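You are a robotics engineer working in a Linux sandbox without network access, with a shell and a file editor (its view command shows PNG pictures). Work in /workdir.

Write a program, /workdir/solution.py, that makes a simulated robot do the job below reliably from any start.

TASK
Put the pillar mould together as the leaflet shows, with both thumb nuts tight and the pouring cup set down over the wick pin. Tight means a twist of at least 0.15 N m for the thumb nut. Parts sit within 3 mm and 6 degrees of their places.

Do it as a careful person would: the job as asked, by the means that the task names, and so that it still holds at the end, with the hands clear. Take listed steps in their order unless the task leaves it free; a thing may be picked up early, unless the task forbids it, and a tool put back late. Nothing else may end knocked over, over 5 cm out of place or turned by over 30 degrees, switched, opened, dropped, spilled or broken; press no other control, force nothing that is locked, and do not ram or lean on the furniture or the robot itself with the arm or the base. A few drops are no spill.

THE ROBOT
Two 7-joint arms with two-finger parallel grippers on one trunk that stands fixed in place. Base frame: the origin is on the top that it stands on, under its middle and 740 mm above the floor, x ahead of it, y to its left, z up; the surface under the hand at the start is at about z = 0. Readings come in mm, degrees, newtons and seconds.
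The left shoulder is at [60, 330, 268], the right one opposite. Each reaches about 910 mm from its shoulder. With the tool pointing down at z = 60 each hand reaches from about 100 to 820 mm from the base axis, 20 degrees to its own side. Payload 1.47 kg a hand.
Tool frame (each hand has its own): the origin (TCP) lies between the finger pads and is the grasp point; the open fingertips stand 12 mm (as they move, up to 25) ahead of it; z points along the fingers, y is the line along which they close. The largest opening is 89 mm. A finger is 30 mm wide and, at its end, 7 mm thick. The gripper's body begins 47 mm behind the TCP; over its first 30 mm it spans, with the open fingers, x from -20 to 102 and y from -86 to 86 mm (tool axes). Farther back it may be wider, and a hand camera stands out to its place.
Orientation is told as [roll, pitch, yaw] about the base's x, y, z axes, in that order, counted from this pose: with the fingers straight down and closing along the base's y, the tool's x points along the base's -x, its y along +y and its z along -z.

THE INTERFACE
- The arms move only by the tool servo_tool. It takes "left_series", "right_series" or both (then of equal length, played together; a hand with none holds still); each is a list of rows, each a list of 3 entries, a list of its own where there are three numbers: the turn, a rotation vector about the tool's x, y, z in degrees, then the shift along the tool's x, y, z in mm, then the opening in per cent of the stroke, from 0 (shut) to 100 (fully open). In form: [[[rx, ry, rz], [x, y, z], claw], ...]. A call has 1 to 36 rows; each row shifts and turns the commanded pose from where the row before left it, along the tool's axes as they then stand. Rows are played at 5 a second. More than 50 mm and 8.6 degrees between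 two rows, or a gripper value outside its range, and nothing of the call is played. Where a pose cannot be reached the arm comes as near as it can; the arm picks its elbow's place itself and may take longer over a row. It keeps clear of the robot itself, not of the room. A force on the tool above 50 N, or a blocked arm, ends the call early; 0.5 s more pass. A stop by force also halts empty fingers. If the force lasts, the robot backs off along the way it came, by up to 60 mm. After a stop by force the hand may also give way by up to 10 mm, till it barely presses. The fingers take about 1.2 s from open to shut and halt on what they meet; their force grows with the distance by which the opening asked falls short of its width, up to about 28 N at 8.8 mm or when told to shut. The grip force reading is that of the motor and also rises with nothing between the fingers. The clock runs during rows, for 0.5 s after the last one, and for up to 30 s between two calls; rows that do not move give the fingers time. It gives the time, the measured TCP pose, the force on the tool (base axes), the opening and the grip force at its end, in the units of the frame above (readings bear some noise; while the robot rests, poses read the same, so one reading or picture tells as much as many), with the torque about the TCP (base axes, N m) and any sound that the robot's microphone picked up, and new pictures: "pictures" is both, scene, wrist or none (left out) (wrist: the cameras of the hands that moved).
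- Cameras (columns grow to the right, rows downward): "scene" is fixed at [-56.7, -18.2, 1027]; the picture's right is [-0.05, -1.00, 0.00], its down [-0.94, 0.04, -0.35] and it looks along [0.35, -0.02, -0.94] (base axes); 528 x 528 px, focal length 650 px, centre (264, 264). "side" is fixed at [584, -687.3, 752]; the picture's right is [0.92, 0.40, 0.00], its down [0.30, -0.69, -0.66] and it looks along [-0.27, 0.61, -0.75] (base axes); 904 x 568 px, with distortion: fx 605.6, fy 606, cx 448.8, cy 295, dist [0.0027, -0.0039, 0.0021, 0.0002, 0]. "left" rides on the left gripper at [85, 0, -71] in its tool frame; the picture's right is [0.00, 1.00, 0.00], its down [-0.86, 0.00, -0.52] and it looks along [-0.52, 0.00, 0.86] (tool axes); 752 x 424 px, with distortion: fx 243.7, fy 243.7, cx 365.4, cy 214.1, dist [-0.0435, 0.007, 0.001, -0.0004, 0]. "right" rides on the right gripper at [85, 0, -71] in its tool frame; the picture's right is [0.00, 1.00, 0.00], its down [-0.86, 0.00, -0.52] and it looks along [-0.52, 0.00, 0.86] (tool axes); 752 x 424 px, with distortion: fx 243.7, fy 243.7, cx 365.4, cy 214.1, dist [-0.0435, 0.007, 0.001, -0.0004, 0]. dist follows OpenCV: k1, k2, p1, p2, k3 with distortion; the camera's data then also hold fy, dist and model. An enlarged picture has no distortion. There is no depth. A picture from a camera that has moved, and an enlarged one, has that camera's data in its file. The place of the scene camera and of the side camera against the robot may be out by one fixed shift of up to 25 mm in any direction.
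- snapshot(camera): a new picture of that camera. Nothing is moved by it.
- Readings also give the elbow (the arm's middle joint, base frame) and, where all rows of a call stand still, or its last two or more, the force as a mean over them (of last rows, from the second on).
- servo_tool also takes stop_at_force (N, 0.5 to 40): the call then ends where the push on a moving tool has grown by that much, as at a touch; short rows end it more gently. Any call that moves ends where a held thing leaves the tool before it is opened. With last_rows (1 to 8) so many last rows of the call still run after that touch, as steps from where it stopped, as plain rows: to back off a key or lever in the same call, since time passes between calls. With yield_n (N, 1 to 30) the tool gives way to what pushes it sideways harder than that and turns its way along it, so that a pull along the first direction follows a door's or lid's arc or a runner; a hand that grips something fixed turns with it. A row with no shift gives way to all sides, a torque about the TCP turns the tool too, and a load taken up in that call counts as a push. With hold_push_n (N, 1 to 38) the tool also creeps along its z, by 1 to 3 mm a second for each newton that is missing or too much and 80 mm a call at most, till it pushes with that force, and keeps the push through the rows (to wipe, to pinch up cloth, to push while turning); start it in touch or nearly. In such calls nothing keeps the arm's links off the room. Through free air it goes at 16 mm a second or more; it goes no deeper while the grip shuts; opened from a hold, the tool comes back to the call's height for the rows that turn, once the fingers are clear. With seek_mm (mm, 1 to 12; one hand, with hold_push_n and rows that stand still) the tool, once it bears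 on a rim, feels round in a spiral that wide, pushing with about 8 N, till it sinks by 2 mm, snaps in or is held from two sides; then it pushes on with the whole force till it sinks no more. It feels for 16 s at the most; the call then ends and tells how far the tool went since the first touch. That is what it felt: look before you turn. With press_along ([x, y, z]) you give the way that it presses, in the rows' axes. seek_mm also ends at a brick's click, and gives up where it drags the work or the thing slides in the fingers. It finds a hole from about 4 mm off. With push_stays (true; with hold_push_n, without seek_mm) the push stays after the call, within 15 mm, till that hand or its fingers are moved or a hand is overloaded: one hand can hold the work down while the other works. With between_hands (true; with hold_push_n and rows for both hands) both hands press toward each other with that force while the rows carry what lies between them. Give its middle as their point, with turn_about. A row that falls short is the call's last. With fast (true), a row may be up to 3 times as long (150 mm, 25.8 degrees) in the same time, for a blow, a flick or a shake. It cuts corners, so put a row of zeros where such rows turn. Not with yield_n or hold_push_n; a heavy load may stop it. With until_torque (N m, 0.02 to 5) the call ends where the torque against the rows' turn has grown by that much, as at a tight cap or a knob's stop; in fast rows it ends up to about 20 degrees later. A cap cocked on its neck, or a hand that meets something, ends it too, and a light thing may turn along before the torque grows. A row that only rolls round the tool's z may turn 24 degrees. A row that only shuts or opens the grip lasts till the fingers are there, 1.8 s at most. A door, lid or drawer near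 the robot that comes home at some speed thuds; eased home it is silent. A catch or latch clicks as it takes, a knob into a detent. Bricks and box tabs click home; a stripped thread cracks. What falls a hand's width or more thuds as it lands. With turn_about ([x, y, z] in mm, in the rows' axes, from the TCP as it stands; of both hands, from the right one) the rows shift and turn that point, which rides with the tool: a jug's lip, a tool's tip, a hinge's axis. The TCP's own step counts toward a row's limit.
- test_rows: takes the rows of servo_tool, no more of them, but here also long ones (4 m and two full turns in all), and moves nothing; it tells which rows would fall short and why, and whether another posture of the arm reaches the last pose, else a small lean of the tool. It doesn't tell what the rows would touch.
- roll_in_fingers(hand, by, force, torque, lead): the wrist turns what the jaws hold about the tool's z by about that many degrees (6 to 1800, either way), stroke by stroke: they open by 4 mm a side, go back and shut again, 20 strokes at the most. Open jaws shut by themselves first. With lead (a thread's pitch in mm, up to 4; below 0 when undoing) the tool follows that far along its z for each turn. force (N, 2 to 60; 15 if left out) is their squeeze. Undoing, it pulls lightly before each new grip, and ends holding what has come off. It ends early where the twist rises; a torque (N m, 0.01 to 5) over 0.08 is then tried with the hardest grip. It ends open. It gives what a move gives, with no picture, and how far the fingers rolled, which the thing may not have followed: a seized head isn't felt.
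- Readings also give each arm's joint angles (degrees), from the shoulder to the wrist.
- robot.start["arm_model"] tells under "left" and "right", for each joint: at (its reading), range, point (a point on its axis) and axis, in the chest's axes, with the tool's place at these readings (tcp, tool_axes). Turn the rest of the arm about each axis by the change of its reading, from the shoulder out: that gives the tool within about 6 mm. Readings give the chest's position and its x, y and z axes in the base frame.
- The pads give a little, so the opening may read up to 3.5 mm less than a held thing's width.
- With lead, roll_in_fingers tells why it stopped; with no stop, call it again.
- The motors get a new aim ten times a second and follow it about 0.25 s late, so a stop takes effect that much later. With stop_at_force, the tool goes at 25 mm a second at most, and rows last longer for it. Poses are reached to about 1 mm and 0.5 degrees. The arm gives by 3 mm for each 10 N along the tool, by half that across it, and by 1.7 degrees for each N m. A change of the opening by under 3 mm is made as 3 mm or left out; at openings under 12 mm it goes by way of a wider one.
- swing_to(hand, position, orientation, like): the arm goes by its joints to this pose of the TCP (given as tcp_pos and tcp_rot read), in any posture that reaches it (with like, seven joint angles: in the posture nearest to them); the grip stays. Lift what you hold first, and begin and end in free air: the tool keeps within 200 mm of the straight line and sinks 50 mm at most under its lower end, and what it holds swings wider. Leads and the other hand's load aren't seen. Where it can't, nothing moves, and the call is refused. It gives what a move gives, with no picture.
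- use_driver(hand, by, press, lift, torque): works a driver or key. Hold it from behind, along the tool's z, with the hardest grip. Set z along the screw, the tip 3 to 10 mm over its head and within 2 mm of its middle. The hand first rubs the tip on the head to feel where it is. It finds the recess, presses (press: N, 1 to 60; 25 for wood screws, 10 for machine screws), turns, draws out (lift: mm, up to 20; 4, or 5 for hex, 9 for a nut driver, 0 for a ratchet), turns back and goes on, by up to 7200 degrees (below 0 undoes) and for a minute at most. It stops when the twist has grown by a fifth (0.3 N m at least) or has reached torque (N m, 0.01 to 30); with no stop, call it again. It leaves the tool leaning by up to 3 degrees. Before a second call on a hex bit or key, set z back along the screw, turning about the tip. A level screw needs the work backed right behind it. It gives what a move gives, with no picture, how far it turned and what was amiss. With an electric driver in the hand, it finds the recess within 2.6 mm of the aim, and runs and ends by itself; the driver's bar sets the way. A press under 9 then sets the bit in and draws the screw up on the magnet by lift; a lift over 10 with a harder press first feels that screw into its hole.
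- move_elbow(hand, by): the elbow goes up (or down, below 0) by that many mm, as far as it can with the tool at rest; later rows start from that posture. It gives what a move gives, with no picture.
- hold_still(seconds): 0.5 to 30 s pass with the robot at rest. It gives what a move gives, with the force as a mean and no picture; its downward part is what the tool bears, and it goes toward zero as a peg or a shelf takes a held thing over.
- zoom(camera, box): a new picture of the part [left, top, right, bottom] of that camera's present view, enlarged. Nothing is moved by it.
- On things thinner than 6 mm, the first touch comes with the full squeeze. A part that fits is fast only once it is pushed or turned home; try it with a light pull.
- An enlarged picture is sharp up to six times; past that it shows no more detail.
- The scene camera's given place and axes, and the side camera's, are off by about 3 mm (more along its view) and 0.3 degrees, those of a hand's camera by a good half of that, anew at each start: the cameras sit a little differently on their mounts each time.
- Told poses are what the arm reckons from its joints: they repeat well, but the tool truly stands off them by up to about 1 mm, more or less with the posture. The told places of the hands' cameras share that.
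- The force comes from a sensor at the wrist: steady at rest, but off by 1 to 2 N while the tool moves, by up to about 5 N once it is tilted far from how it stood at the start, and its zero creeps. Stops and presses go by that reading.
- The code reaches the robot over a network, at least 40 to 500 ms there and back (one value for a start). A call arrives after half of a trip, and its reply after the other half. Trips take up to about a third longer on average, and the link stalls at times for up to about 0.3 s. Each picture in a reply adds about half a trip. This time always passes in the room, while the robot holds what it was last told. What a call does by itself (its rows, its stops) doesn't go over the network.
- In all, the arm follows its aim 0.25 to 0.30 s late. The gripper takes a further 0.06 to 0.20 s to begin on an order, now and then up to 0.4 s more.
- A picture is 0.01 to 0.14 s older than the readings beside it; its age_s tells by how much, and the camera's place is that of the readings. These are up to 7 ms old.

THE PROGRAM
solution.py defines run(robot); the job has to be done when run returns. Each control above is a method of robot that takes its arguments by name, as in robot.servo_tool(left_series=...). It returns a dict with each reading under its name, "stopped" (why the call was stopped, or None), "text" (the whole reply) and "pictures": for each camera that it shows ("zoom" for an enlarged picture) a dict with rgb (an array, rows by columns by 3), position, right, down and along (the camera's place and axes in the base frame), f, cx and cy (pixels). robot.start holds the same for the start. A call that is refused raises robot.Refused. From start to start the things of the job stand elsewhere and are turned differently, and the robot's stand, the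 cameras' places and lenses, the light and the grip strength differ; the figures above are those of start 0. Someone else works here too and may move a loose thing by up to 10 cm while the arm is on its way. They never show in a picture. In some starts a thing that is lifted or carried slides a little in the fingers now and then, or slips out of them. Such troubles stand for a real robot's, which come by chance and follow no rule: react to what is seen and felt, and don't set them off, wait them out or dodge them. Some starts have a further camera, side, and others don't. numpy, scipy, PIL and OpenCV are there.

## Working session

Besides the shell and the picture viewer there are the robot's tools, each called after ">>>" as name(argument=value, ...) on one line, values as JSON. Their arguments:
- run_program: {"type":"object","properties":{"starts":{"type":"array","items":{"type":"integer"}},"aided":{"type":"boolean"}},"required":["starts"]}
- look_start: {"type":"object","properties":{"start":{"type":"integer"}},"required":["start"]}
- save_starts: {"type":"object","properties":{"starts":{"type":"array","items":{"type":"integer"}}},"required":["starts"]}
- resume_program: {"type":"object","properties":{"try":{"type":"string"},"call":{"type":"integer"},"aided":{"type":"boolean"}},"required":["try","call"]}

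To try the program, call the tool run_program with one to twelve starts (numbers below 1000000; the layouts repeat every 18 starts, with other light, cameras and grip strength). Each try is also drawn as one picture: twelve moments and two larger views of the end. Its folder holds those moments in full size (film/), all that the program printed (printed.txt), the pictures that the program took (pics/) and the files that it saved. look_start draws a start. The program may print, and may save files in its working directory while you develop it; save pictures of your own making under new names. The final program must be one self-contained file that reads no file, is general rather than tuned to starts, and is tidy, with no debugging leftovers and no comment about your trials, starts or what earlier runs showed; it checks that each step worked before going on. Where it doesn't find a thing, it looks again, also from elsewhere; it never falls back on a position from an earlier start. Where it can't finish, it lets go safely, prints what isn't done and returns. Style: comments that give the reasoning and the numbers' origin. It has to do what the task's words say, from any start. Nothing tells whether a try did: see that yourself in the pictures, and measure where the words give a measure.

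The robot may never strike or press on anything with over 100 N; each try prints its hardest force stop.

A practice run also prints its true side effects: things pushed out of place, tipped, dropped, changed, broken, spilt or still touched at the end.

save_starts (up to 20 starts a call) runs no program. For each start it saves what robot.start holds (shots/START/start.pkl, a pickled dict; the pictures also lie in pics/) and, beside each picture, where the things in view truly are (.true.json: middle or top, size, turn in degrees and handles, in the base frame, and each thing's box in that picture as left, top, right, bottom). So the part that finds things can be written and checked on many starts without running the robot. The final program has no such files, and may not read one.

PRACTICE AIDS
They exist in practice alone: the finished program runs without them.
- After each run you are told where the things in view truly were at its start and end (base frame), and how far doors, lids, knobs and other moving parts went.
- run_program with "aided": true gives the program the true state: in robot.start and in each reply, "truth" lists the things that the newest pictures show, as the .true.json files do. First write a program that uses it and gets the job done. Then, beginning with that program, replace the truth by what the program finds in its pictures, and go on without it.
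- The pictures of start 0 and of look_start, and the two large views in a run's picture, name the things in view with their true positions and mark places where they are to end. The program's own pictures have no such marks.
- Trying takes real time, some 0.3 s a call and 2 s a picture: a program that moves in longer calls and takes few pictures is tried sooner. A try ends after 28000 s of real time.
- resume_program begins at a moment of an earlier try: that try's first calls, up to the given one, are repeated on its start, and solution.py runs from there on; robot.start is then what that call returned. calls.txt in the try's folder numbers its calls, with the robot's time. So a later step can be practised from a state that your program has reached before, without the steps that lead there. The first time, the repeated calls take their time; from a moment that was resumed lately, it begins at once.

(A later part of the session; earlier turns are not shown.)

```bash
cd /workdir && cat src/10_head.py src/20_shapes.py
```

```text
"""Put the pillar mould together as its leaflet shows.

Order: wick pin, two mould halves, clamp collar, top plate, two thumb nuts, pouring cup.
Each part is found with the hand cameras by fitting its outline to enlarged pictures,
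picked up, measured again in the fingers, lowered into place under a force guard and
looked at once more. Lengths are in mm, angles in degrees, forces in N.
"""
import itertools
import math

import cv2
import numpy as np
from scipy.spatial import cKDTree
from scipy.spatial.transform import Rotation


class Setback(Exception):
    """A step went wrong in a way that a new look and a new attempt may mend."""


class OutOfReach(Setback):
    """An arm cannot take a pose that it was thought to reach."""


class GiveUp(Exception):
    """The job cannot be finished."""


# ----------------------------------------------------------------------------------------
# Poses: 4 x 4 matrices
# ----------------------------------------------------------------------------------------

X, Y, Z = np.eye(3)


def shift(*offset):
    pose = np.eye(4)
    pose[:3, 3] = np.hstack(offset)
    return pose


def turn(axis, angle=1.0):
    """The rotation by the rotation vector axis * angle."""
    pose = np.eye(4)
    pose[:3, :3] = cv2.Rodrigues(np.multiply(axis, math.radians(angle)))[0]
    return pose


def inverse(pose):
    return np.linalg.inv(pose)


def apply(pose, points):
    return np.asarray(points, float) @ pose[:3, :3].T + pose[:3, 3]


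def place(pose):
    return pose[:3, 3].copy()


def rotation_vector(pose):
    return Rotation.from_matrix(pose[:3, :3]).as_rotvec(degrees=True)


def heading(direction):
    return math.degrees(math.atan2(direction[1], direction[0]))


def angle_between(a, b):
    return math.degrees(math.atan2(np.linalg.norm(np.cross(a, b)), np.dot(a, b)))


def unit(vectors):
    return vectors / (np.linalg.norm(vectors, axis=-1, keepdims=True) + 1e-12)


def wrap(angle):
    return (angle + 180) % 360 - 180


def at_height(pose, z):
    return shift(0, 0, z - pose[2, 3]) @ pose


def least_turn(a, b):
    """The smallest rotation that takes direction a to direction b."""
    return turn(unit(np.cross(a, b)), angle_between(a, b))


def from_axes(position, x, y, z):
    pose = shift(position)
    pose[:3, :3] = Rotation.from_matrix(np.column_stack([x, y, z])).as_matrix()
    return pose


def alike(a, b, distance, angle):
    """Whether two poses lie within that distance and angle of each other."""
    return (math.dist(place(a), place(b)) < distance
            and np.linalg.norm(rotation_vector(inverse(a) @ b)) < angle)


def about(point, rotation):
    return shift(point) @ rotation @ shift(-np.asarray(point))


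FINGERS_DOWN = np.diag([-1.0, 1.0, -1.0, 1.0])


def pointing_down(position, yaw):
    return shift(position) @ turn(Z, yaw) @ FINGERS_DOWN


# ----------------------------------------------------------------------------------------
# The kit. All sizes were measured in enlarged pictures. Each shape stands on z = 0 in its
# own frame, the way up that the leaflet shows, with its long side along x.
# ----------------------------------------------------------------------------------------

BOARD_TOP = 9.0      # the work board lies on the table, which is at z = 0
STUD_SPAN = 56.0     # from the middle of the mould base to each stud
BASE_TOP = 26.0      # this and the following heights count from the board
POCKET_FLOOR = 18.0
STUD_TIP = 121.0
PIN_LENGTH = 125.0
THREAD_PITCH = 1.0


def outline(points, closed=False, spacing=2.5):
    """Sample points and tangents along a chain of straight edges."""
    points = np.array(points, float)
    ends = np.roll(points, -1, axis=0) if closed else points[1:]
    rows = []
    for a, b in zip(points, ends):
        count = max(1, round(np.linalg.norm(b - a) / spacing))
        share = (np.arange(count)[:, None] + 0.5) / count
        rows.append(np.hstack([a + share * (b - a), np.tile(unit(b - a), (count, 1))]))
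    return np.vstack(rows)


def ring(radius, z, x=0.0):
    angle = np.linspace(0, 2 * np.pi, int(16 + 2.5 * radius), endpoint=False)
    cos, sin = np.cos(angle), np.sin(angle)
    return np.c_[x + radius * cos, radius * sin, np.full(len(angle), z), -sin, cos, 0 * sin]


def rectangle(half_x, half_y, z, radius=0.0):
    corners = [(sx * (half_x - radius) + radius * math.cos(a),
                sy * (half_y - radius) + radius * math.sin(a), z)
               for k, (sx, sy) in enumerate([(1, 1), (-1, 1), (-1, -1), (1, -1)])
               for a in np.radians(90 * k + np.linspace(0, 90, 5 if radius else 1))]
    return outline(corners, closed=True)


def in_slab(x, y, z, half_x, half_y, height, radius):
    corner = np.hypot(np.maximum(abs(x) - half_x + radius, 0),
                      np.maximum(abs(y) - half_y + radius, 0))
    return (corner < radius) & (z > 0) & (z < height)


class Shape:
    """A part's body (solid), the edges that show in a picture, and its colour.

    cones are the round walls (x, r0, z0, r1, z1), whose outline depends on the viewpoint.
    rests are the tilts (rotation vectors) in which the part can lie on a flat top.
    """

    def __init__(self, name, low, high, solid, edges, cones=(), colour=None, rests=(),
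                 is_round=False):
        self.name, self.solid, self.cones, self.colour = name, solid, cones, colour
        self.low, self.high = np.array(low, float), np.array(high, float)
        self.middle = (self.low + self.high) / 2
        self.radius = np.linalg.norm(self.high - self.middle)
        self.edges = np.vstack(edges)
        self.rests = [turn(tilt) for tilt in [(0, 0, 0), *rests]]
        self.is_round = is_round
        axes = [np.linspace(a + 0.2, b - 0.2, math.ceil((b - a) / 2) + 1)
                for a, b in zip(low, high)]
        grid = np.stack(np.meshgrid(*axes, indexing="ij"), -1).reshape(-1, 3)
        grid = grid[self.contains(grid)]
        buried = np.all([self.contains(grid + 2 * way) for way in (X, Y, Z, -X, -Y, -Z)], axis=0)
        self.skin = grid[~buried]

    def contains(self, points):
        inside = np.all((points > self.low) & (points < self.high), axis=-1)
        inside[inside] = self.solid(*points[inside].T)
        return inside

    def edges_from(self, eye):
        """All edge samples, with the outlines of the round walls as seen from eye."""
        rows = [self.edges]
        for x, r0, z0, r1, z1 in self.cones:
            distance = math.hypot(eye[0] - x, eye[1])
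            level_radius = r0 + (r1 - r0) * (eye[2] - z0) / (z1 - z0)
            if abs(level_radius) < distance:
                for side in (1, -1):
                    a = math.atan2(eye[1], eye[0] - x) + side * math.acos(level_radius / distance)
                    rows.append(outline([(x + r * math.cos(a), r * math.sin(a), z)
                                         for r, z in ((r0, z0), (r1, z1))]))
        return np.vstack(rows)


def base_shape():
    def solid(x, y, z):
        flare = np.clip(z - (BASE_TOP - 2), 0, None)
        pocket = (abs(x) < 28.6 + flare) & (abs(y) < 22.6 + flare) & (z > POCKET_FLOOR - 0.01)
        stud = np.hypot(abs(x) - STUD_SPAN, y) < np.where(z < 97.9, 5.4, 2.85)
        return in_slab(x, y, z, 80, 45, BASE_TOP - 0.4, 7) & ~pocket | stud

    edges = [rectangle(80, 45, BASE_TOP - 0.3, 7), rectangle(30.5, 24.5, BASE_TOP),
             rectangle(28.65, 22.65, BASE_TOP - 1.85), ring(3.6, POCKET_FLOOR)]
    cones = []
    for x in (STUD_SPAN, -STUD_SPAN):
        edges += [ring(2.0, STUD_TIP, x), ring(4.7, 98, x)]
        cones += [(x, 5.45, 30, 5.45, 95), (x, 2.93, 99, 2.93, 118)]
    return Shape("mould base", (-80, -45, 0), (80, 45, STUD_TIP), solid, edges, cones)


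def half_shape():
    """The frame's origin lies on the axis of the fluted cavity, which opens toward -y."""
    def flute(angle):
        return 14.7 + 1.4 * abs(np.sin(5 * angle))

    def solid(x, y, z):
        return (abs(x) < np.where(z < 40, 28, 25)) & (np.hypot(x, y) > flute(np.arctan2(y, x)))

    angle = np.linspace(0, np.pi, 31)
    cavity = np.c_[flute(angle) * np.cos(angle), flute(angle) * np.sin(angle)].tolist()
    edges = [outline([(*p, z) for p in cavity + [(-w, 0), (-w, 22), (w, 22), (w, 0)]], True)
             for z, w in ((0, 28), (80, 25))]
    for s in (1, -1):
        edges += [outline([(28 * s, y, 0), (28 * s, y, 40), (25 * s, y, 40), (25 * s, y, 80)])
                  for y in (0, 22)]
        edges += [outline([(w * s, 0, 40), (w * s, 22, 40)]) for w in (25, 28)]
        edges.append(outline([(14.7 * s, 0, 0), (14.7 * s, 0, 80)]))
    return Shape("mould half", (-28, 0, 0), (28, 22, 80), solid, edges, colour="pink",
                 rests=[90 * X, -90 * X, 90 * Y, -90 * Y, 180 * Y])


def flat_shape(name, half_y, bore, in_window, window_edge, colour):
    """Collar and plate: 136 long and 8 thick; their openings have 1 mm chamfers."""
    def solid(x, y, z):
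        flare = np.clip(abs(z - 4) - 3, 0, None)
        rim = np.clip(abs(z - 4) - 3.3, 0, None)
        return (in_slab(x, y, z, 68 - rim, half_y - rim, 8, 8) & ~in_window(x, y, flare + 0.05)
                & (np.hypot(abs(x) - STUD_SPAN, y) > bore + flare + 0.05))

    edges = [rectangle(68 - rim, half_y - rim, z, 8 - rim)
             for z, rim in ((0.7, 0), (7.3, 0), (8, 0.7))]
    for z in (1, 7):
        edges += [window_edge(z), ring(bore, z, STUD_SPAN), ring(bore, z, -STUD_SPAN)]
    return Shape(name, (-68, -half_y, 0), (68, half_y, 8), solid, edges, colour=colour)


def round_shape(name, outer, inner, rings, colour, rests):
    """A turned part, from the (radius, height) corners of its outer and inner profile."""
    def solid(x, y, z):
        r = np.hypot(x, y)
        return ((r < np.interp(z, *np.transpose(outer)[::-1]) - 0.05)
                & (r > np.interp(z, *np.transpose(inner)[::-1]) + 0.05))

    r, height = np.max(outer, axis=0)
    cones = [(0, *a, *b) for a, b in zip(outer, outer[1:]) if b[1] - a[1] > 3]
    return Shape(name, (-r, -r, 0), (r, r, height), solid, [ring(*c) for c in rings], cones,
                 colour, rests, is_round=True)


BASE = base_shape()
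HALF = half_shape()
COLLAR = flat_shape("clamp collar", 28, 6.0,
                    lambda x, y, more: (abs(x) < 25.55 + more) & (abs(y) < 22.6 + more),
                    lambda z: rectangle(25.55, 22.6, z), "blue")
PLATE = flat_shape("top plate", 23, 3.3, lambda x, y, more: np.hypot(x, y) < 14 + more,
                   lambda z: ring(14, z), None)
NUT = round_shape("thumb nut", [(7, 0), (7, 5), (12.45, 5.01), (12.45, 13.4), (11.85, 14)],
                  [(4, 0), (3.3, 0.7), (3.3, 13.3), (4, 14)],
                  [(7, 0), (12.45, 5.3), (12.45, 13.4), (11.85, 14),
                   (3.3, 0.7), (3.3, 13.3), (4, 14)],
                  "yellow", [45 * X, 90 * X, 135 * X, 180 * X])
CUP = round_shape("pouring cup", [(13.3, 0), (13.5, 7), (17, 7.01), (23, 15), (23, 31)],
                  [(2.3, 0), (2.3, 8), (10.4, 8.01), (20, 19), (20, 31)],
                  [(13.3, 0), (23, 15), (23, 31), (20, 31), (10.4, 8.1), (6.1, 8.1)],
                  "yellow", [55 * X, 90 * X, 180 * X])
PIN = round_shape("wick pin", [(1.4, 0), (2, 0.6), (2, PIN_LENGTH - 0.6), (1.4, PIN_LENGTH)],
                  [(-1, 0), (-1, PIN_LENGTH)], [(1.4, 0), (1.4, PIN_LENGTH)], None, [90 * X])
STAND = Shape("pin stand", (-15, -15, 0), (15, 15, 24),
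              lambda x, y, z: in_slab(x, y, z, 15, 15, 23.5, 3.5),
              [rectangle(15, 15, z, 3.5) for z in (0, 23.4)])
BAR = Shape("wooden bar", (-4, -18, 0), (4, 18, 8), lambda x, y, z: z < 8, [rectangle(4, 18, 8)])


class Part:
    """A shape at a pose in the robot's base frame."""

    def __init__(self, shape, pose):
        self.shape, self.pose = shape, pose

    def moved(self, motion):
        return Part(self.shape, motion @ self.pose)

    @property
    def middle(self):
        return apply(self.pose, self.shape.middle)

    @property
    def axis(self):
        return self.pose[:3, 2]

    @property
    def tilt(self):
        return angle_between(self.axis, Z)

    @property
    def skin(self):
        return apply(self.pose, self.shape.skin)

    @property
    def corners(self):
        return apply(self.pose, list(itertools.product(*zip(self.shape.low, self.shape.high))))


def resting(shape, attitude, xy, support):
    """The shape in that attitude, its middle over xy, its lowest point at height support."""
    middle = apply(attitude, shape.middle)
    lowest = apply(attitude, shape.skin)[:, 2].min() - 0.2
    return Part(shape, shift(xy[0] - middle[0], xy[1] - middle[1], support - lowest) @ attitude)


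# ----------------------------------------------------------------------------------------
# The gripper, as boxes in its tool frame, measured in pictures taken square-on
# ----------------------------------------------------------------------------------------

STROKE = 88.9
CAMERA = np.array([85.0, 0.0, -71.0])


def tip_reach(width):
    """How far the fingertips stand ahead of the TCP: they swing on links 55 mm long."""
    return math.sqrt(55 ** 2 - (width / 2 - 8) ** 2) - 30


def gripper_boxes(width):
    """Rows of (low corner, high corner); the first two are the pads."""
    tip, inner = tip_reach(width), width / 2
    finger = [(15, 0, 7, 0, 39), (8, 7, 14, 8, 39), (12, 2, 19, 39, 56), (6, 8, 32, 50, 62),
              (6, 8, 47, 58, 85)]  # half width in x; outward from the pad; back from the tip
    boxes = [[(-w, min(s * (inner + a), s * (inner + b)), tip - d),
              (w, max(s * (inner + a), s * (inner + b)), tip - c)]
             for w, a, b, c, d in finger for s in (1, -1)]
    boxes += [[(-22, -50, -80), (28, 50, -47)],      # palm
              [(-38, -50, -250), (38, 50, -80)],     # body and flange
              [(-51, -18, -118), (-22, 18, -76)],    # box on the side away from the camera
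              [(69, -14, -102), (103, 14, -64)],     # camera
              [(38, -7, -125), (75, 7, -88)]]        # its rod
    return np.array(boxes, float)
```

```bash
cd /workdir && cat src/40_motion.py
```

```text
# ----------------------------------------------------------------------------------------
# Arms and hands
# ----------------------------------------------------------------------------------------

class Arm:
    """An arm's kinematics, from the model that the robot gives of it."""

    # A wall may stand 200 mm beside a shoulder (y = 330); the elbow's housing is 115 mm thick.
    ELBOW_SPREAD = 400.0
    JOINT_MARGIN = 8.0

    def __init__(self, model, chest):
        self.at, self.range = np.array(model["at"]), np.array(model["range"])
        self.points = apply(chest, model["point"])
        self.axes = unit(np.array(model["axis"]) @ chest[:3, :3].T)
        self.tool = chest @ from_axes(model["tcp"], *model["tool_axes"])
        self.shoulder = self.points[0]

    def forward(self, joints):
        """The tool's pose, and a point on each joint's axis and that axis."""
        pose, points, axes = np.eye(4), [], []
        for point, axis, angle in zip(self.points, self.axes, joints - self.at):
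            points.append(pose[:3, :3] @ point + pose[:3, 3])
            axes.append(pose[:3, :3] @ axis)
            step = turn(axis, angle)
            step[:3, 3] = point - step[:3, :3] @ point
            pose = pose @ step
        return pose @ self.tool, np.array(points), np.array(axes)

    def solve(self, tool, seed, fixed=()):
        """The joints that reach the pose with the least change from seed, as rows do; or None."""
        joints, lever = np.array(seed, float), 300.0  # mm that count as much as one radian
        for _ in range(25):
            pose, points, axes = self.forward(joints)
            twist = cv2.Rodrigues(tool[:3, :3] @ pose[:3, :3].T)[0].ravel()
            error = np.r_[place(tool) - place(pose), lever * twist]
            if np.linalg.norm(error) < 0.5:
                return joints
            jacobian = np.r_[np.cross(axes, place(pose) - points).T, lever * axes.T]
            jacobian[:, list(fixed)] = 0
            step = np.degrees(jacobian.T @ np.linalg.solve(jacobian @ jacobian.T + 100 * np.eye(6),
                                                           error))
            joints += step * min(1, 30 / abs(step).max())
        return None

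    def follow(self, joints, goal):
        """The joints after a straight move to goal; None if the arm may not go that way."""
        for tool in straight(self.forward(joints)[0], goal, 40, 15):
            joints = self.solve(tool, joints)
            if joints is None or not self.allows(joints):
                return None
        return joints

    def slack(self, joints):
        """Degrees left to the nearest joint's end."""
        return np.minimum(joints - self.range[:, 0], self.range[:, 1] - joints).min()

    def allows(self, joints):
        spheres = self.spheres(joints)
        # The forearm's corner is 30 mm slimmer than the elbow.
        spread = max(abs(spheres[3, 1]), abs(spheres[4, 1]) - 30)
        return self.slack(joints) > self.JOINT_MARGIN and spread < self.ELBOW_SPREAD

    def spheres(self, joints):
        """The links as rows of (x, y, z, radius): shoulder to elbow (3), corner (4) to flange."""
        tool, points, axes = self.forward(joints)
        corner = points[4] + axes[4] * ((points[3] - points[4]) @ axes[4])
        centres = np.vstack([np.linspace(points[0], points[3], 4), np.linspace(corner, points[4], 5),
                             apply(tool, [(0, 0, -330), (0, 0, -250)])])
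        return np.c_[centres, [100, 85, 85, 100, 75, 60, 60, 70, 75, 55, 55]]

    def postures(self, tool):
        """Postures for a pose: with the elbow straight up first, then swung to the sides."""
        flange = apply(tool, (0, 0, -260)) - self.shoulder
        if np.linalg.norm(flange) > 720:  # upper arm 298, forearm 351, wrist 76
            return
        bearing = heading(flange) * np.sign(self.axes[0, 2])
        upright = tool[2, 2] < -0.95
        for swivel in (0, 15, -15, 35, -35):
            for wrist in [(0, 60)] if upright else [(0, 60), (80, 60), (-80, 60), (0, -40)]:
                joints = self.solve(tool, [bearing, -10, swivel, 120, *wrist, 0], fixed=[2])
                if joints is not None:
                    joints[[0, 4, 6]] = wrap(joints[[0, 4, 6]])
                    if self.allows(joints):
                        yield joints


def straight(start, goal, step, angle):
    """Poses along the straight line to goal, at most step mm and angle degrees apart."""
    way, twist = place(goal) - place(start), rotation_vector(inverse(start) @ goal)
    count = max(1, math.ceil(max(np.linalg.norm(way) / step, np.linalg.norm(twist) / angle)))
    return [shift(way * k / count) @ start @ turn(twist, k / count) for k in range(1, count + 1)]


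class Hand:
    """One arm with its gripper and camera: its newest readings and its simple moves."""

    def __init__(self, robot, name):
        start = robot.start
        self.robot, self.name, self.side = robot, name, 1 if name == "left" else -1
        self.arm = Arm(start["arm_model"][name],
                       from_axes(start["chest position"], *start["chest axes"]))
        self.load = None       # what it holds: a Load
        self.read(start)
        self.aim = self.pose   # the commanded pose, from which rows count
        self.claw = 100.0
        self.shunned = []      # poses at which it has failed
        self.camera = Camera(name)
        self.lens = View(start["pictures"][name], self.camera)
        self.mount = inverse(self.pose) @ self.lens.told

    def own(self, x, y, z, yaw):
        """A pose with the fingers down, given for the left hand and mirrored for the right."""
        return pointing_down((x, y * self.side, z), yaw * self.side)

    def read(self, reply):
        def reading(key):
            return np.array(reply[f"{self.name}_{key}"], float)

        roll, pitch, yaw = reading("tcp_rot")
        self.pose = (shift(reading("tcp_pos")) @ turn(Z, yaw) @ turn(Y, pitch) @ turn(X, roll)
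                     @ FINGERS_DOWN)
        self.joints, self.width = reading("joint angles"), float(reading("width"))
        self.force = reading("ft_force")
        self.stopped, self.rested = reply["stopped"], False
        if self.load and self.width < self.load.width - 2.5:
            name, self.load, self.aim = self.load.shape.name, None, self.pose
            raise Setback(f"the {name} has slipped out of the fingers")
        return reply

    def series(self, poses):
        steps = [inverse(a) @ b for a, b in zip([self.aim, *poses], poses)]
        rows = [[rotation_vector(step).tolist(), place(step).tolist(), self.claw] for step in steps]
        return {f"{self.name}_series": rows}

    def play(self, poses, **options):
        """Go through the poses; False if the touch that was asked for ended the move early."""
        for first in range(0, len(poses), 36):
            batch = poses[first:first + 36]
            reply = self.read(self.robot.servo_tool(**self.series(batch), **options))
            fell_short = "out of reach" in reply["text"]
            self.aim = self.pose if self.stopped or fell_short else batch[-1]
            if fell_short:
                raise OutOfReach(f"the {self.name} arm fell short of a pose")
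            if self.stopped and "as much as was asked" in self.stopped:
                return False
            if self.stopped:
                raise Setback(f"the {self.name} hand was stopped: {self.stopped}")
        return True

    def reaches(self, goal):
        """Ask the robot whether a straight move to goal is open to this arm."""
        reply = self.robot.test_rows(**self.series(straight(self.aim, goal, 35, 7)))
        return "every row is in reach" in reply["text"]

    def move(self, goal):
        """A straight move through free air."""
        for _ in range(3):
            self.play(straight(self.aim, goal, 35, 7))
            if alike(self.pose, goal, 2.2, 1.3):  # what friction in the joints may leave
                return
            self.aim = self.pose  # a push or a roll has moved the commanded pose

    def feel(self, goal, force, step=5.0):
        """A straight, slow move that ends at a touch; True if it got all the way."""
        return self.play(straight(self.aim, goal, step, 3), stop_at_force=force)

    def home_in(self, goal, point, force):
        """Come down the last few mm to goal so that point (tool frame) is right over its place.

        Friction leaves the joints up to 1 mm short, so each step adds what the one before
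        left undone. Returns that correction, for going on downward; None after a touch.
        """
        bias, target = np.eye(4), apply(goal, point)
        for height in (6, 4, 2, 0):
            if not self.feel(bias @ shift(0, 0, height) @ goal, force):
                return None
            miss = 0.8 * (target - apply(self.pose, point))
            twist = 0.8 * rotation_vector(goal @ inverse(self.pose))[2]
            bias = shift(*miss[:2], 0) @ about(target, turn(Z, twist)) @ bias
        return bias

    def swing(self, goal, joints):
        yaw, pitch, roll = Rotation.from_matrix((goal @ FINGERS_DOWN)[:3, :3]).as_euler("ZYX", True)
        try:
            self.read(self.robot.swing_to(hand=self.name, position=place(goal).tolist(),
                                          orientation=[roll, pitch, yaw], like=joints.tolist()))
        except self.robot.Refused as refusal:
            raise OutOfReach(f"the {self.name} arm cannot swing there: {refusal}") from None
        self.aim = self.pose if self.stopped else goal
        if self.stopped:
            raise Setback(f"the {self.name} arm was stopped: {self.stopped}")

    def set_opening(self, width):
        self.claw = min(100.0, 100 * width / STROKE)
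        self.play([self.aim])

    def roll(self, by, torque):
        """Screw down what stands between the fingers; True once it takes that torque."""
        self.read(self.robot.roll_in_fingers(hand=self.name, by=by, torque=torque,
                                             lead=THREAD_PITCH))
        self.aim, self.claw = self.pose, 100 * self.width / STROKE
        return "rose to the torque" in str(self.stopped)

    def rest(self, seconds=0.5):
        """The arm creeps on by some tenths of a millimetre after a call; wait that out."""
        if not self.rested:
            self.read(self.robot.hold_still(seconds=seconds))
            self.rested = True

    def view(self, picture):
        """Pictures and TCP readings disagree by about 1 mm; rows go by the readings."""
        tool = told_pose(picture) @ inverse(self.mount)  # its axes have more digits
        tool[:3, 3] = place(self.pose)
        return View({**picture, "position": place(tool @ self.mount)}, self.camera, tool,
                    self.width, self.lens.gain)

    def look_around(self):
        self.rest()
        return self.view(self.robot.snapshot(camera=self.name)["pictures"][self.name])

    def look_at(self, points, margin):
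        """An enlarged picture of the points, with margin mm around them."""
        self.rest()
        self.lens.told = self.pose @ self.mount
        return self.view(enlarge(self.robot, self.lens, points, margin))
```

```bash
cd /workdir && cat src/50_bench.py src/60_rig.py
```

```text
# ----------------------------------------------------------------------------------------
# Grasps
# ----------------------------------------------------------------------------------------

MOST_LEAN = 65.0     # of the fingers, from straight down, when they take or leave a part
PICK_PLAY = 18.0     # how much wider than a part the fingers open to take it
RELEASE_PLAY = 9.0   # and to leave it: the studs leave no more room


class Grasp:
    """A way to hold a shape. pose is the tool's in the part's frame; tip is where the shut
    fingers end. Of two grasps that both work, the one with less cost is taken."""

    def __init__(self, tip, closing, approach, width, cost=0.0):
        self.pose = from_axes(tip - tip_reach(width) * approach,
                              np.cross(closing, approach), closing, approach)
        self.width, self.cost = width, cost


class Load:
    """A part that the tool has just shut on. pose is the part's in the tool's frame."""

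    def __init__(self, part, grasp, tool, width):
        self.shape, self.grasp, self.width, self.origin = part.shape, grasp, width, part.pose
        # The pads centre and square the part; along their faces it stays as it was met.
        error = inverse(part.pose @ grasp.pose) @ tool
        self.pose = inverse(grasp.pose @ shift(place(error) * (1, 0, 1))
                            @ turn(Y, rotation_vector(error)[1]))

    def at(self, tool):
        return Part(self.shape, tool @ self.pose)

    def squash(self):
        """The halves are rubber: in the grip they narrow to the fingers' opening."""
        narrowing = np.diag([1, self.width / self.grasp.width if self.shape is HALF else 1, 1, 1])
        return self.grasp.pose @ narrowing @ inverse(self.grasp.pose)


def around(step):
    return [turn(Z, angle) for angle in range(0, 360, step)]


def grasps_from_above(shape):
    """The grasps with which an upright part can be put into the mould."""
    if shape is HALF:
        # By the narrow end, set back so that the 30 mm pads miss the other half.
        return [Grasp((0, 17, 58), s * X, -Z, 50) for s in (1, -1)]
    if shape is COLLAR:
        # Off its middle, since the palm comes down as far as the wick pin's top.
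        return [Grasp((x, 0, z), s * Y, -Z, 56, cost) for x in (31, -31) for s in (1, -1)
                for z, cost in ((-4, 0), (1, 2))]
    if shape is PLATE:
        return [Grasp((0, 0, 1), s * Y, -Z, 46) for s in (1, -1)]
    height, width = {NUT: (2.5, 25.4), CUP: (11, 46), PIN: (PIN_LENGTH - 34, 4)}[shape]
    return [Grasp((0, 0, height), spin[:3, 1], -Z, width) for spin in around(30)]


def grasps_from_any_side(part):
    """Grasps for standing a part up or fetching it out of a tight place."""
    shape = part.shape
    if shape is HALF:  # where the pads close on it, the closing direction, the width
        holds = [((0, 11, 62), X, 50), ((0, 11, 20), X, 56),
                 ((17, 11, 60), Y, 22), ((-17, 11, 60), Y, 22)]
    elif shape.is_round:
        height, width = {NUT: (9.5, 25.4), CUP: (22, 46), PIN: (PIN_LENGTH - 18, 4)}[shape]
        level = unit(np.cross(part.pose[2, :3], Z))  # across the axis, parallel to the table
        on_end = abs(part.axis[2]) > 0.98
        holds = [((0, 0, height), closing, width)
                 for closing in ([spin[:3, 0] for spin in around(30)[:6]] if on_end else [level])]
    else:
        holds = [((x, 0, 4), Y, shape.high[1] * 2) for x in (0, 30, -30, 55, -55)]
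    # How far the fingertips go past that point, the firmest hold first.
    depths = {HALF: (16, 9, 4, -1), NUT: (7, 4, 1.5), CUP: (14, 8), PIN: (15, 5, 1.2)}
    grasps = []
    for point, closing, width in holds:
        if abs(part.pose[2, :3] @ closing) < 0.5:  # the fingers come down on both sides
            for angle, s in itertools.product(range(0, 360, 15), (1, -1)):
                approach = turn(closing, angle)[:3, :3] @ -Z
                lean = angle_between(part.pose[:3, :3] @ approach, -Z)
                grasps += [Grasp(point + depth * approach, s * closing, approach, width,
                                 cost=rank + (lean / 40) ** 2)
                           for rank, depth in enumerate(depths.get(shape, (3,)))
                           if lean < MOST_LEAN]
    return [grasp for grasp in grasps if gripper_gap(grasp.pose, grasp.width + 2, shape.skin) > 0]


# ----------------------------------------------------------------------------------------
# What stands on the bench, and how the arms keep clear of it
# ----------------------------------------------------------------------------------------

TRAVEL_HEIGHT = 168.0  # the wick pin ends at 140, and a swing sags a little


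def box_corners(boxes):
    return np.array([corner for box in boxes for corner in itertools.product(*box.T)])


def lowest_point(tool, width=0.0):
    return apply(tool, box_corners(gripper_boxes(width)))[:, 2].min()


def headroom(tool, held):
    """How far the hand and the part that it holds, if any, are above the travelling height."""
    return min(lowest_point(tool), held.corners[:, 2].min() if held else math.inf) - TRAVEL_HEIGHT


def raised(tool, held=None):
    """The pose above tool in which hand and part pass over everything on the board."""
    return shift(0, 0, max(0, -headroom(tool, held))) @ tool


def gripper_gap(tool, width, cloud):
    """The distance from the gripper to the nearest of the points, up to 25 mm."""
    boxes = gripper_boxes(width)
    local = apply(inverse(tool), cloud)
    local = local[np.all((local > boxes[:, 0].min(0) - 25) & (local < boxes[:, 1].max(0) + 25), 1)]
    outside = np.maximum(boxes[:, 0] - local[:, None], local[:, None] - boxes[:, 1]).clip(0)
    return math.sqrt(np.square(outside).sum(2).min(initial=25 ** 2))


def post(xy, radius, low, high):
    return np.vstack([ring(radius, z)[::4, :3] + (*xy, 0) for z in np.arange(low, high, 10)])


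class Bench:
    """The mould base with what is fixed around it, the loose parts and the fitted ones.

    The base's frame has x along the board and y away from the robot. The board, the pin's
    stand, the bars under the flat parts and the leaflet are placed in that frame, as
    measured in pictures.
    """

    def __init__(self, hands):
        self.base = None
        self.loose = []
        self.fitted = {}  # step: its seat, in the base's frame
        self.columns = np.vstack([post(hand.arm.shoulder[:2], 68, 0, 200) for hand in hands])
        # The scene camera's pole stands on the origin, with a foot and a bracket.
        self.pole = np.vstack([post((0, 0), 55, 0, 60), post((40, 0), 35, 55, 110),
                               post((-10, 0), 35, 60, 700)])

    def set_base(self, base):
        self.base = Part(BASE, base.pose @ turn(Z, 0 if base.pose[0, 1] > 0 else 180))

    @property
    def stand(self):
        return Part(STAND, self.base.pose @ shift(-150, 50, 0))

    def local(self, xy):
        return apply(inverse(self.base.pose), (xy[0], xy[1], 0))[:2]

    def support(self, xy):
        """The height of the top under xy: the board is 800 by 320."""
        along, across = self.local(xy)
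        return BOARD_TOP if abs(along) < 400 and -150 < across < 170 else 0.0

    def may_hold_a_part(self, xy):
        """Leaves out the leaflet, the walls and the floor, which bear the parts' colours too."""
        along, across = self.local(xy)
        return xy[0] > 20 and abs(along) < 600 and across < (200 if abs(along) < 230 else 350)

    def in_mould(self, step):
        return Part(step.shape, self.base.pose @ self.fitted[step])

    def parts(self, without=None):
        """Everything on the bench but one part or one step's part."""
        if self.base is None:
            return []
        bars = [Part(BAR, self.base.pose @ shift(x, y, 0)) for x in (178, 262) for y in (-65, 40)]
        fitted = [self.in_mould(step) for step in self.fitted if step is not without]
        return [part for part in (self.base, self.stand, *bars, *self.loose, *fitted)
                if part is not without]

    def furniture(self):
        if self.base is None:
            return self.pole
        # The leaflet leans back from 185 mm behind the base to a height of 265.
        leaflet = [(x, 185 + 195 * t, 265 * t - BOARD_TOP)
                   for x in range(-240, 241, 15) for t in np.linspace(0, 1, 25)]
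        return np.vstack([self.pole, apply(self.base.pose, leaflet)])

    def cloud(self, without=None):
        """Points on everything that a gripper must not meet."""
        return np.vstack([self.columns, self.furniture(),
                          *(part.skin[::2] for part in self.parts(without))])

    def floor_gap(self, tool, width):
        corners = apply(tool, box_corners(gripper_boxes(width)))
        lowest = corners[np.argsort(corners[:, 2])[:24]]
        return min(corner[2] - self.support(corner) for corner in lowest)

    def free_spots(self, part):
        """Places on the board with room around them to set the part down, the roomiest first."""
        spots = apply(self.base.pose, list(itertools.product(range(-345, 346, 30),
                                                             range(-100, 121, 20), [0])))[:, :2]
        room = cKDTree(self.cloud(without=part)[:, :2]).query(spots)[0] - part.shape.radius
        merit = np.minimum(room, 70) - 0.1 * np.linalg.norm(spots - (380, 0), axis=1)
        chosen = []
        for index in np.argsort(-merit):
            if room[index] > 15 and all(math.dist(spots[index], spot) > 90 for spot in chosen):
                chosen.append(spots[index])
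        return chosen[:6]


class Planner:
    """Judges poses and postures against the bench as it is now."""

    def __init__(self, bench, without=None):
        self.bench, self.cloud = bench, bench.cloud(without)
        self.tree = cKDTree(self.cloud[len(bench.columns):])
        self.known = {}

    def links_clear(self, hand, joints, other_joints):
        spheres = hand.arm.spheres(joints)[2:]
        others = hand.other.arm.spheres(other_joints)
        gaps = np.linalg.norm(spheres[:, None, :3] - others[:, :3], axis=2) - others[:, 3]
        room = np.minimum.reduce([gaps.min(1), self.tree.query(spheres[:, :3])[0],
                                  spheres[:, 2] - BOARD_TOP])
        return np.all(room > spheres[:, 3])

    def way_down(self, hand, top, tool, other_joints):
        """A posture at top from which the arm can come straight to tool, and the one there."""
        for joints in hand.arm.postures(top):
            low = hand.arm.follow(joints, tool)
            if low is not None and all(self.links_clear(hand, q, other_joints)
                                       for q in (joints, low)):
                return joints, low
        return None, None

    def swing_clear(self, hand, start, end):
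        """Whether hand and load stay in free air while the joints go evenly from start to end."""
        for joints in np.linspace(start, end, 12)[1:]:
            tool = hand.arm.forward(joints)[0]
            if not (abs(hand.arm.spheres(joints)[3, 1]) < Arm.ELBOW_SPREAD + 10
                    and headroom(tool, hand.load and hand.load.at(tool)) > -22
                    and gripper_gap(tool, hand.width, self.cloud) > 5
                    and self.links_clear(hand, joints, hand.other.joints)):
                return False
        return True

    def room(self, tool, width, play):
        """The least gap around the gripper while it shuts on width from play mm wider."""
        if self.bench.floor_gap(tool, width) < 0.3:
            return 0.0
        return min(gripper_gap(tool, opening, self.cloud) for opening in (width, width + play))

    def cost(self, hand, part, grasp, play):
        """How awkward it is to take or leave the part where it is, with that grasp."""
        tool = part.pose @ grasp.pose
        key = (hand.name, grasp.width, play, *np.round(tool[:3].ravel(), 2))
            self.known[key] = math.inf
            gap = self.room(tool, grasp.width, play)
            if gap > 1.2 and not any(alike(tool, pose, 20, 20) for pose in hand.shunned):
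                top, low = self.way_down(hand, raised(tool, part), tool, hand.other.parked)
                if top is not None:
                    slack = min(hand.arm.slack(top), hand.arm.slack(low))
                    radius = np.linalg.norm((place(tool) - hand.arm.shoulder)[:2])
                    self.known[key] = 12 / gap + 25 / slack + ((radius - 400) / 200) ** 2

    def fitting(self, hands, part, seats):
        """The best (cost, hand, grasp, seat) that takes the part straight to one of the seats."""
        best = (math.inf, None, None, None)
        if part.tilt < 25:
            grasps = grasps_from_above(part.shape)
        else:  # the pin cannot stand by itself; the hand goes level to set it in
            grasps = grasps_from_any_side(part) if part.shape is PIN else []
        for hand, grasp in itertools.product(hands, grasps):
            taking = grasp.cost + self.cost(hand, part, grasp, PICK_PLAY)
            for seat in seats if taking < best[0] else []:
                seated = Part(part.shape, self.bench.base.pose @ seat)
                cost = taking + self.cost(hand, seated, grasp, RELEASE_PLAY)
                if cost < best[0]:
                    best = (cost, hand, grasp, seat)
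        return best

    def staging(self, hands, part):
        """A (hand, grasp, pose) that sets the part down on a free spot of the board, or None.

        It is set upright if that can be done, else on its side, else as it is, and then so
        that a hand can go on from there.
        """
        spots = self.bench.free_spots(part)
        for tilts in [(0,), (90, -90), (180,)][:1 + (part.tilt > 25) + (part.tilt > 135)]:
            best = (math.inf, None)
            for (awkwardness, grasp, rest), hand in itertools.product(turnings(part, tilts), hands):
                if awkwardness + 3 > best[0]:  # taking and leaving cost 3 at the very least
                    break
                taking = awkwardness + self.cost(hand, part, grasp, PICK_PLAY)
                if taking + 1.5 > best[0] or taking == math.inf:
                    continue
                if rest.tilt < 25:
                    onward = grasps_from_above(part.shape)[:4]
                else:
                    next_tilts = (90, -90) if rest.tilt > 135 else (0,)
                    onward = [way[1] for way in turnings(rest, next_tilts) if lowest_point(
                        rest.pose @ way[1].pose, way[1].width) > BOARD_TOP + 0.3][:4]
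                for spot, spin in itertools.product(spots, around(45)):
                    goal = rest.moved(shift(spot, 0) @ spin)
                    cost = taking + self.cost(hand, goal, grasp, PICK_PLAY)
                    if cost < best[0] and any(self.cost(other, goal, way, PICK_PLAY) < 8
                                              for way in onward for other in hands):
                        best = (cost, (hand, grasp, goal.pose))
            if best[1]:
                return best[1]
        return None


def turnings(part, tilts):
    """Ways to turn a part about the line between the pads to one of the tilts, easiest first.

    Each is (awkwardness, grasp, the part as it is let go over the origin at the board's height).
    """
    ways = []
    for grasp, tilt in itertools.product(grasps_from_any_side(part), tilts):
        rest = resting(part.shape, turn(grasp.pose[:3, 1], tilt), (0, 0), BOARD_TOP)
        tool = rest.pose @ grasp.pose
        lean = angle_between(tool[:3, 2], -Z)
        # A fingertip may meet the board first; the part then drops the last bit.
        drop = max(0, BOARD_TOP + 0.5 - lowest_point(tool, grasp.width))
        if lean < MOST_LEAN and drop < 3.5:
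            ways.append((grasp.cost + (lean / 40) ** 2 + drop / 2, grasp,
                         rest.moved(shift(0, 0, drop))))
    return sorted(ways, key=lambda way: way[0])
# ----------------------------------------------------------------------------------------
# Long moves
# ----------------------------------------------------------------------------------------

# Poses for the left hand (x, y, z, yaw); the right hand's are their mirror images.
PARKING = (440, 400, 400, 180)
# The cameras look toward the robot, then toward each other, then away from the robot.
LOOKOUTS = [(400, 220, 330, 180), (430, 260, 300, 270), (360, 200, 300, 45)]


class Rig:
    """Both hands and the bench before them. One hand works while the other is parked."""

    def __init__(self, robot):
        self.hands = [Hand(robot, "right"), Hand(robot, "left")]
        self.bench = Bench(self.hands)
        for hand, other in zip(self.hands, self.hands[::-1]):
            hand.other = other
            hand.parked = next(hand.arm.postures(hand.own(*PARKING)))

    @staticmethod
    def above(hand, tool):
        return raised(tool, hand.load and hand.load.at(tool))

    def rise(self, hand):
        if not alike(self.above(hand, hand.aim), hand.aim, 5, 1):
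            hand.move(self.above(hand, hand.aim))

    def swing_over(self, hand, tool):
        """Go to the travelling height above tool, in a posture that leads straight down to it."""
        planner, top = Planner(self.bench), self.above(hand, tool)
        self.rise(hand)
        joints, _ = planner.way_down(hand, top, tool, hand.other.joints)
        try:
            if joints is None:
                raise OutOfReach(f"the {hand.name} arm has no posture for a pose")
            if abs(joints - hand.joints).max() < 4:
                hand.move(top)
            else:
                for via, posture in self.detour(planner, hand, joints):
                    hand.swing(via, posture)
                hand.swing(top, joints)
            if not alike(top, tool, 30, 1) and not hand.reaches(tool):
                raise OutOfReach(f"the {hand.name} arm cannot come down there")
        except OutOfReach:
            hand.shunned.append(tool)
            raise

    @staticmethod
    def detour(planner, hand, joints):
        """The (pose, posture) to swing through on the way to a posture, if one is needed."""
        if planner.swing_clear(hand, hand.joints, joints):
            return []
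        vias = [(via, posture) for via in (hand.own(*LOOKOUTS[0]), hand.own(*PARKING))
                for posture in hand.arm.postures(via)]
        return [max(vias, key=lambda via: planner.swing_clear(hand, hand.joints, via[1])
                    + planner.swing_clear(hand, via[1], joints))]

    def travel(self, hand, goal):
        if not alike(hand.aim, goal, 0.1, 0.1):
            self.swing_over(hand, goal)
        if not alike(hand.aim, goal, 0.1, 0.1):
            hand.move(goal)

    def park(self, hand):
        self.travel(hand, hand.own(*PARKING))

    def viewpoints(self, hand, point):
        """Poses from which the hand sees the point from all round, in the order of its wrist.

        It stands right over the point, or farther out where the arm cannot fold that much.
        """
        planner, found = Planner(self.bench), []
        outward = unit((point - hand.arm.shoulder) * (1, 1, 0))
        for distance in (0, 50, 100, -60):
            for yaw in range(0, 360, 20):
                tool = pointing_down((*(point + distance * outward)[:2], 195), yaw)
                joints, _ = planner.way_down(hand, tool, tool, hand.other.parked)
                # The camera looks back past the fingers, toward the tool's -x.
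                if (joints is not None and distance * outward @ tool[:3, 0] > -20
                        and gripper_gap(tool, STROKE, planner.cloud) > 10
                        and not any(alike(tool, pose, 20, 20) for pose in hand.shunned)):
                    found.append((joints[6], tool))
            if len(found) > 5:
                break
        if not found:
            raise Setback(f"the {hand.name} hand finds no place to look from")
        return [tool for _, tool in sorted(found, key=lambda item: item[0])]

    def look_across(self, hand, part, tool):
        """A close view of the part from well aside of tool's: the two give height and tilt."""
        self.travel(hand, min(self.viewpoints(hand, part.middle), key=lambda pose:
                              abs(angle_between(pose[:3, 0], tool[:3, 0] - tool[:3, 2]) - 75)))
        return hand.look_at(part.corners, 15)
```

```bash
cd /workdir && cat src/70_scout.py
```

```text
# ----------------------------------------------------------------------------------------
# The leaflet's steps
# ----------------------------------------------------------------------------------------

class Step:
    """One part of the leaflet. seats are its equally good poses in the base's frame; entry is
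    how far above its seat it first meets the mould; push is the force that seats it."""

    def __init__(self, name, shape, seats, entry, push):
        self.name, self.shape, self.seats, self.entry, self.push = name, shape, seats, entry, push


def at_level(z, step, x=0.0):
    """Seats at z above the pocket's floor, turned in steps of so many degrees."""
    return [shift(x, 0, POCKET_FLOOR + z) @ spin for spin in around(step)]


HOLE_DEPTH = 15.0    # of the pin's hole, as felt with the pin
THREAD_LENGTH = 6.5  # a nut drops freely to this far above the plate, as counted in turns
# The pocket is 1.2 mm wider than both halves; they share that play.
HALF_SEATS = [seat @ shift(0, 0.25, 0) for seat in at_level(0, 180)]
# The collar lies on the halves' shoulders, the plate on their tops, the cup 7 deep in the plate.
STEPS = [
    Step("wick pin", PIN, at_level(-HOLE_DEPTH, 30), HOLE_DEPTH, 4),
    Step("first mould half", HALF, HALF_SEATS, 8, 8),
    Step("second mould half", HALF, HALF_SEATS, 8, 8),
    Step("clamp collar", COLLAR, at_level(40, 180), 40, 8),
    Step("top plate", PLATE, at_level(80, 180), 23, 8),
    Step("first thumb nut", NUT, at_level(88 + THREAD_LENGTH, 30, STUD_SPAN), 8.5, 5),
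    Step("second thumb nut", NUT, at_level(88 + THREAD_LENGTH, 30, -STUD_SPAN), 8.5, 5),
    Step("pouring cup", CUP, at_level(81, 30), 29, 4),
]


# ----------------------------------------------------------------------------------------
# Finding things
# ----------------------------------------------------------------------------------------

class Scout:
    """Keeps the picture of the bench up to date."""

    def __init__(self, rig):
        self.rig, self.bench, self.hands = rig, rig.bench, rig.hands

    def look_out(self, lookout):
        for hand in self.hands:
            self.rig.travel(hand, hand.own(*lookout))
        return {hand: hand.look_around() for hand in self.hands}

    def find_base(self):
        model = Part(BASE, shift(0, 0, BOARD_TOP))
        for lookout in LOOKOUTS:
            for hand, view in self.look_out(lookout).items():
                for _, guess in poses_by_edges(model, view, (160, -350, 600, 350), count=2):
                    base, share = fit(guess, [hand.look_at(guess.corners, 20)], RESTING, 8)
                    if share > 0.5:
                        self.bench.set_base(resting(BASE, turn(Z, heading(base.pose[:3, 0])),
                                                    base.middle, BOARD_TOP))
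                        return
        raise GiveUp("the mould base is not to be seen")

    def calibrate(self, hand):
        """Find how the camera sits on the hand, from three sides of the base, which stays put."""
        self.rig.park(hand.other)
        poses, views = self.rig.viewpoints(hand, self.bench.base.middle), []
        for share in (0.15, 0.5, 0.85):
            self.rig.travel(hand, poses[int(share * len(poses))])
            views.append(hand.look_at(self.bench.base.skin[::20], 8))
        base, share = fit(self.bench.base, views, LEVEL, 8, calibrate=hand.camera)
        if share < 0.6:
            hand.camera.fix = np.eye(4)
            raise Setback("the pictures of the base do not agree")
        self.bench.set_base(base)

    def sight_base(self, hand):
        """Measure the base from where the hand is: the arm's small errors vary with its posture."""
        bench = self.bench
        view = hand.look_at(bench.base.skin[::20], 8)
        others = bench.parts(without=bench.base) + ([hand.load.at(view.tool)] if hand.load else [])
        base, share = fit(bench.base, [view], LEVEL, 3, others)
        if share > 0.5:
            bench.set_base(base)
        return view

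    def missing(self, shape):
        return (sum(step.shape is shape for step in STEPS)
                - sum(part.shape is shape for part in self.bench.parts()))

    def survey(self):
        """Find the loose parts anew, from one lookout after the other till none is missing."""
        self.bench.loose = []
        for lookout in LOOKOUTS:
            views = self.look_out(lookout)
            self.find_coloured(views)
            self.find_standing_pin(views)
            for shape in (PLATE, PIN):
                self.find_grey(shape, views)
            if not any(self.missing(step.shape) for step in STEPS):
                return

    def note(self, part):
        """Add a part to the loose ones, unless that place is taken by a known one."""
        if self.missing(part.shape) and not any(
                other.shape.contains(apply(inverse(other.pose), part.skin)).mean() > 0.3
                or other.shape is part.shape and math.dist(other.middle, part.middle) < 10
                for other in self.bench.parts()):
            self.bench.loose.append(part)

    def find_coloured(self, views):
        bench = self.bench
        for shapes, z in (([HALF], 40), ([COLLAR], 20), ([NUT, CUP], 20)):
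            tried = []
            while any(map(self.missing, shapes)):
                spots = [(math.dist(point, view.eye), hand, point) for hand, view in views.items()
                         for point, area in blobs(view, shapes[0].colour, z, bench.parts())
                         if area > 100 and bench.may_hold_a_part(point)
                         and all(h is not hand or math.dist(point, p) > 10 for h, p in tried)]
                if not spots:
                    break
                _, hand, point = min(spots, key=lambda spot: spot[0])
                tried.append((hand, point))
                view = hand.look_at(point, shapes[-1].radius + 25)
                part, score = max((pose_by_colour(shape, [view], point[:2], bench.support,
                                                  bench.parts()) for shape in shapes),
                                  key=lambda result: result[1])
                if score > 0.55:
                    self.note(part)

    def find_standing_pin(self, views):
        guess = Part(PIN, self.bench.stand.pose @ shift(0, 0, 3))
        for hand in sorted(views, key=lambda hand: math.dist(views[hand].eye, guess.middle)):
            if self.missing(PIN):
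                part, share = refit(guess, [hand.look_at(guess.corners, 10)], 4, self.bench.parts())
                if share > 0.6:
                    self.note(part)

    def find_grey(self, shape, views):
        """Plate and pin are as grey as the board, so they are known by their edges alone."""
        if not self.missing(shape):
            return
        x, y = place(self.bench.base.pose)[:2]
        model = resting(shape, shape.rests[-1], (0, 0), BOARD_TOP + 4 * (shape is PLATE))
        guesses = [(score, hand, guess) for hand, view in views.items() for score, guess in
                   poses_by_edges(model, view, (60, y - 480, x + 240, y + 480))]
        for _, hand, guess in sorted(guesses, key=lambda item: -item[0])[:4]:
            if self.missing(shape):
                part, share = fit(guess, [hand.look_at(guess.corners, 20)], (10, 10, 6, 2, 2, 10),
                                  6, self.bench.parts())
                if share > 0.6:
                    self.note(part)

    def confirm(self, part, views, reach):
        """Refine a loose part's pose from close views."""
        others = self.bench.parts(without=part)
        found, share = refit(part, views, reach, others)
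        if part.shape in (HALF, NUT):  # from afar these look much the same end for end
            flipped = Part(part.shape, found.pose @ about(part.shape.middle, turn(Y, 180)))
            flipped, flipped_share = refit(flipped, views, 4, others)
            if flipped_share > share + 0.05:
                found, share = flipped, flipped_share
        if share < 0.6:
            raise Setback(f"the {part.shape.name} is not where it was")
        part.pose = found.pose

    def sight_load(self, hand):
        """Measure how the load sits in the fingers now: it may have slid or pivoted."""
        load = hand.load
        skin = load.at(hand.pose).skin[::10]
        view = hand.look_at([skin, skin - 15 * Z], 8)
        pads, held = view.tool @ shift(0, 0, 15), view.tool @ load.pose @ load.squash()
        # A long thin pin looks the same at any depth, so it gets less leeway.
        spread = (0.3, 1, 0.3, 0.5, 0.1, 0.1) if load.shape is PIN else (3, 1, 3, 0.5, 5, 0.5)
        guesses = [(held, 1)] + [
            (shift(-drop * Z) @ pads @ turn(Y, angle) @ inverse(pads) @ held, 4)
            for angle in (0, 10, -10, 22, -22) for drop in (0, 6, 12, 18, 25)]
        best, best_share = None, 0.45
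        for guess, reach in guesses:
            part, share = fit(Part(load.shape, guess), [view], spread, reach, self.bench.parts(),
                              frame=pads)
            if share > best_share + 0.03:
                best, best_share = part, share
            if share > 0.78:
                break
        if best is None:
            raise Setback(f"the {load.shape.name} is not in the fingers as it should be")
        load.pose = inverse(view.tool) @ best.pose @ inverse(load.squash())

    def inspect(self, hand, step, seat):
        """Check that the step's part is on that seat, and keep account of it.

        The limits leave a third of the task's 3 mm and 6 degrees to the pictures' error.
        """
        bench = self.bench
        nominal, others = Part(step.shape, bench.base.pose @ seat), bench.parts(without=step)
        bench.fitted.pop(step, None)
        views = [hand.look_at(nominal.corners, 10)]
        for _ in range(2):
            if step.shape is PIN:
                part, share = refit(nominal, views, 3, others)
            else:
                part, share = fit(nominal, views, (2, 2, 2, 2, 2, 2), 3, others)
            error = inverse(nominal.pose) @ part.pose
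            if (share > 0.6 and math.dist(part.middle, nominal.middle) < 2
                    and np.linalg.norm(rotation_vector(error)[:3 - step.shape.is_round]) < 4):
                bench.fitted[step] = seat
                return True
            if len(views) == 1:
                views.append(self.rig.look_across(hand, nominal, hand.pose))
        part, share = fit(nominal, views, FREE, 12, others)
        if share > 0.6:
            bench.loose.append(part)
        return False
```

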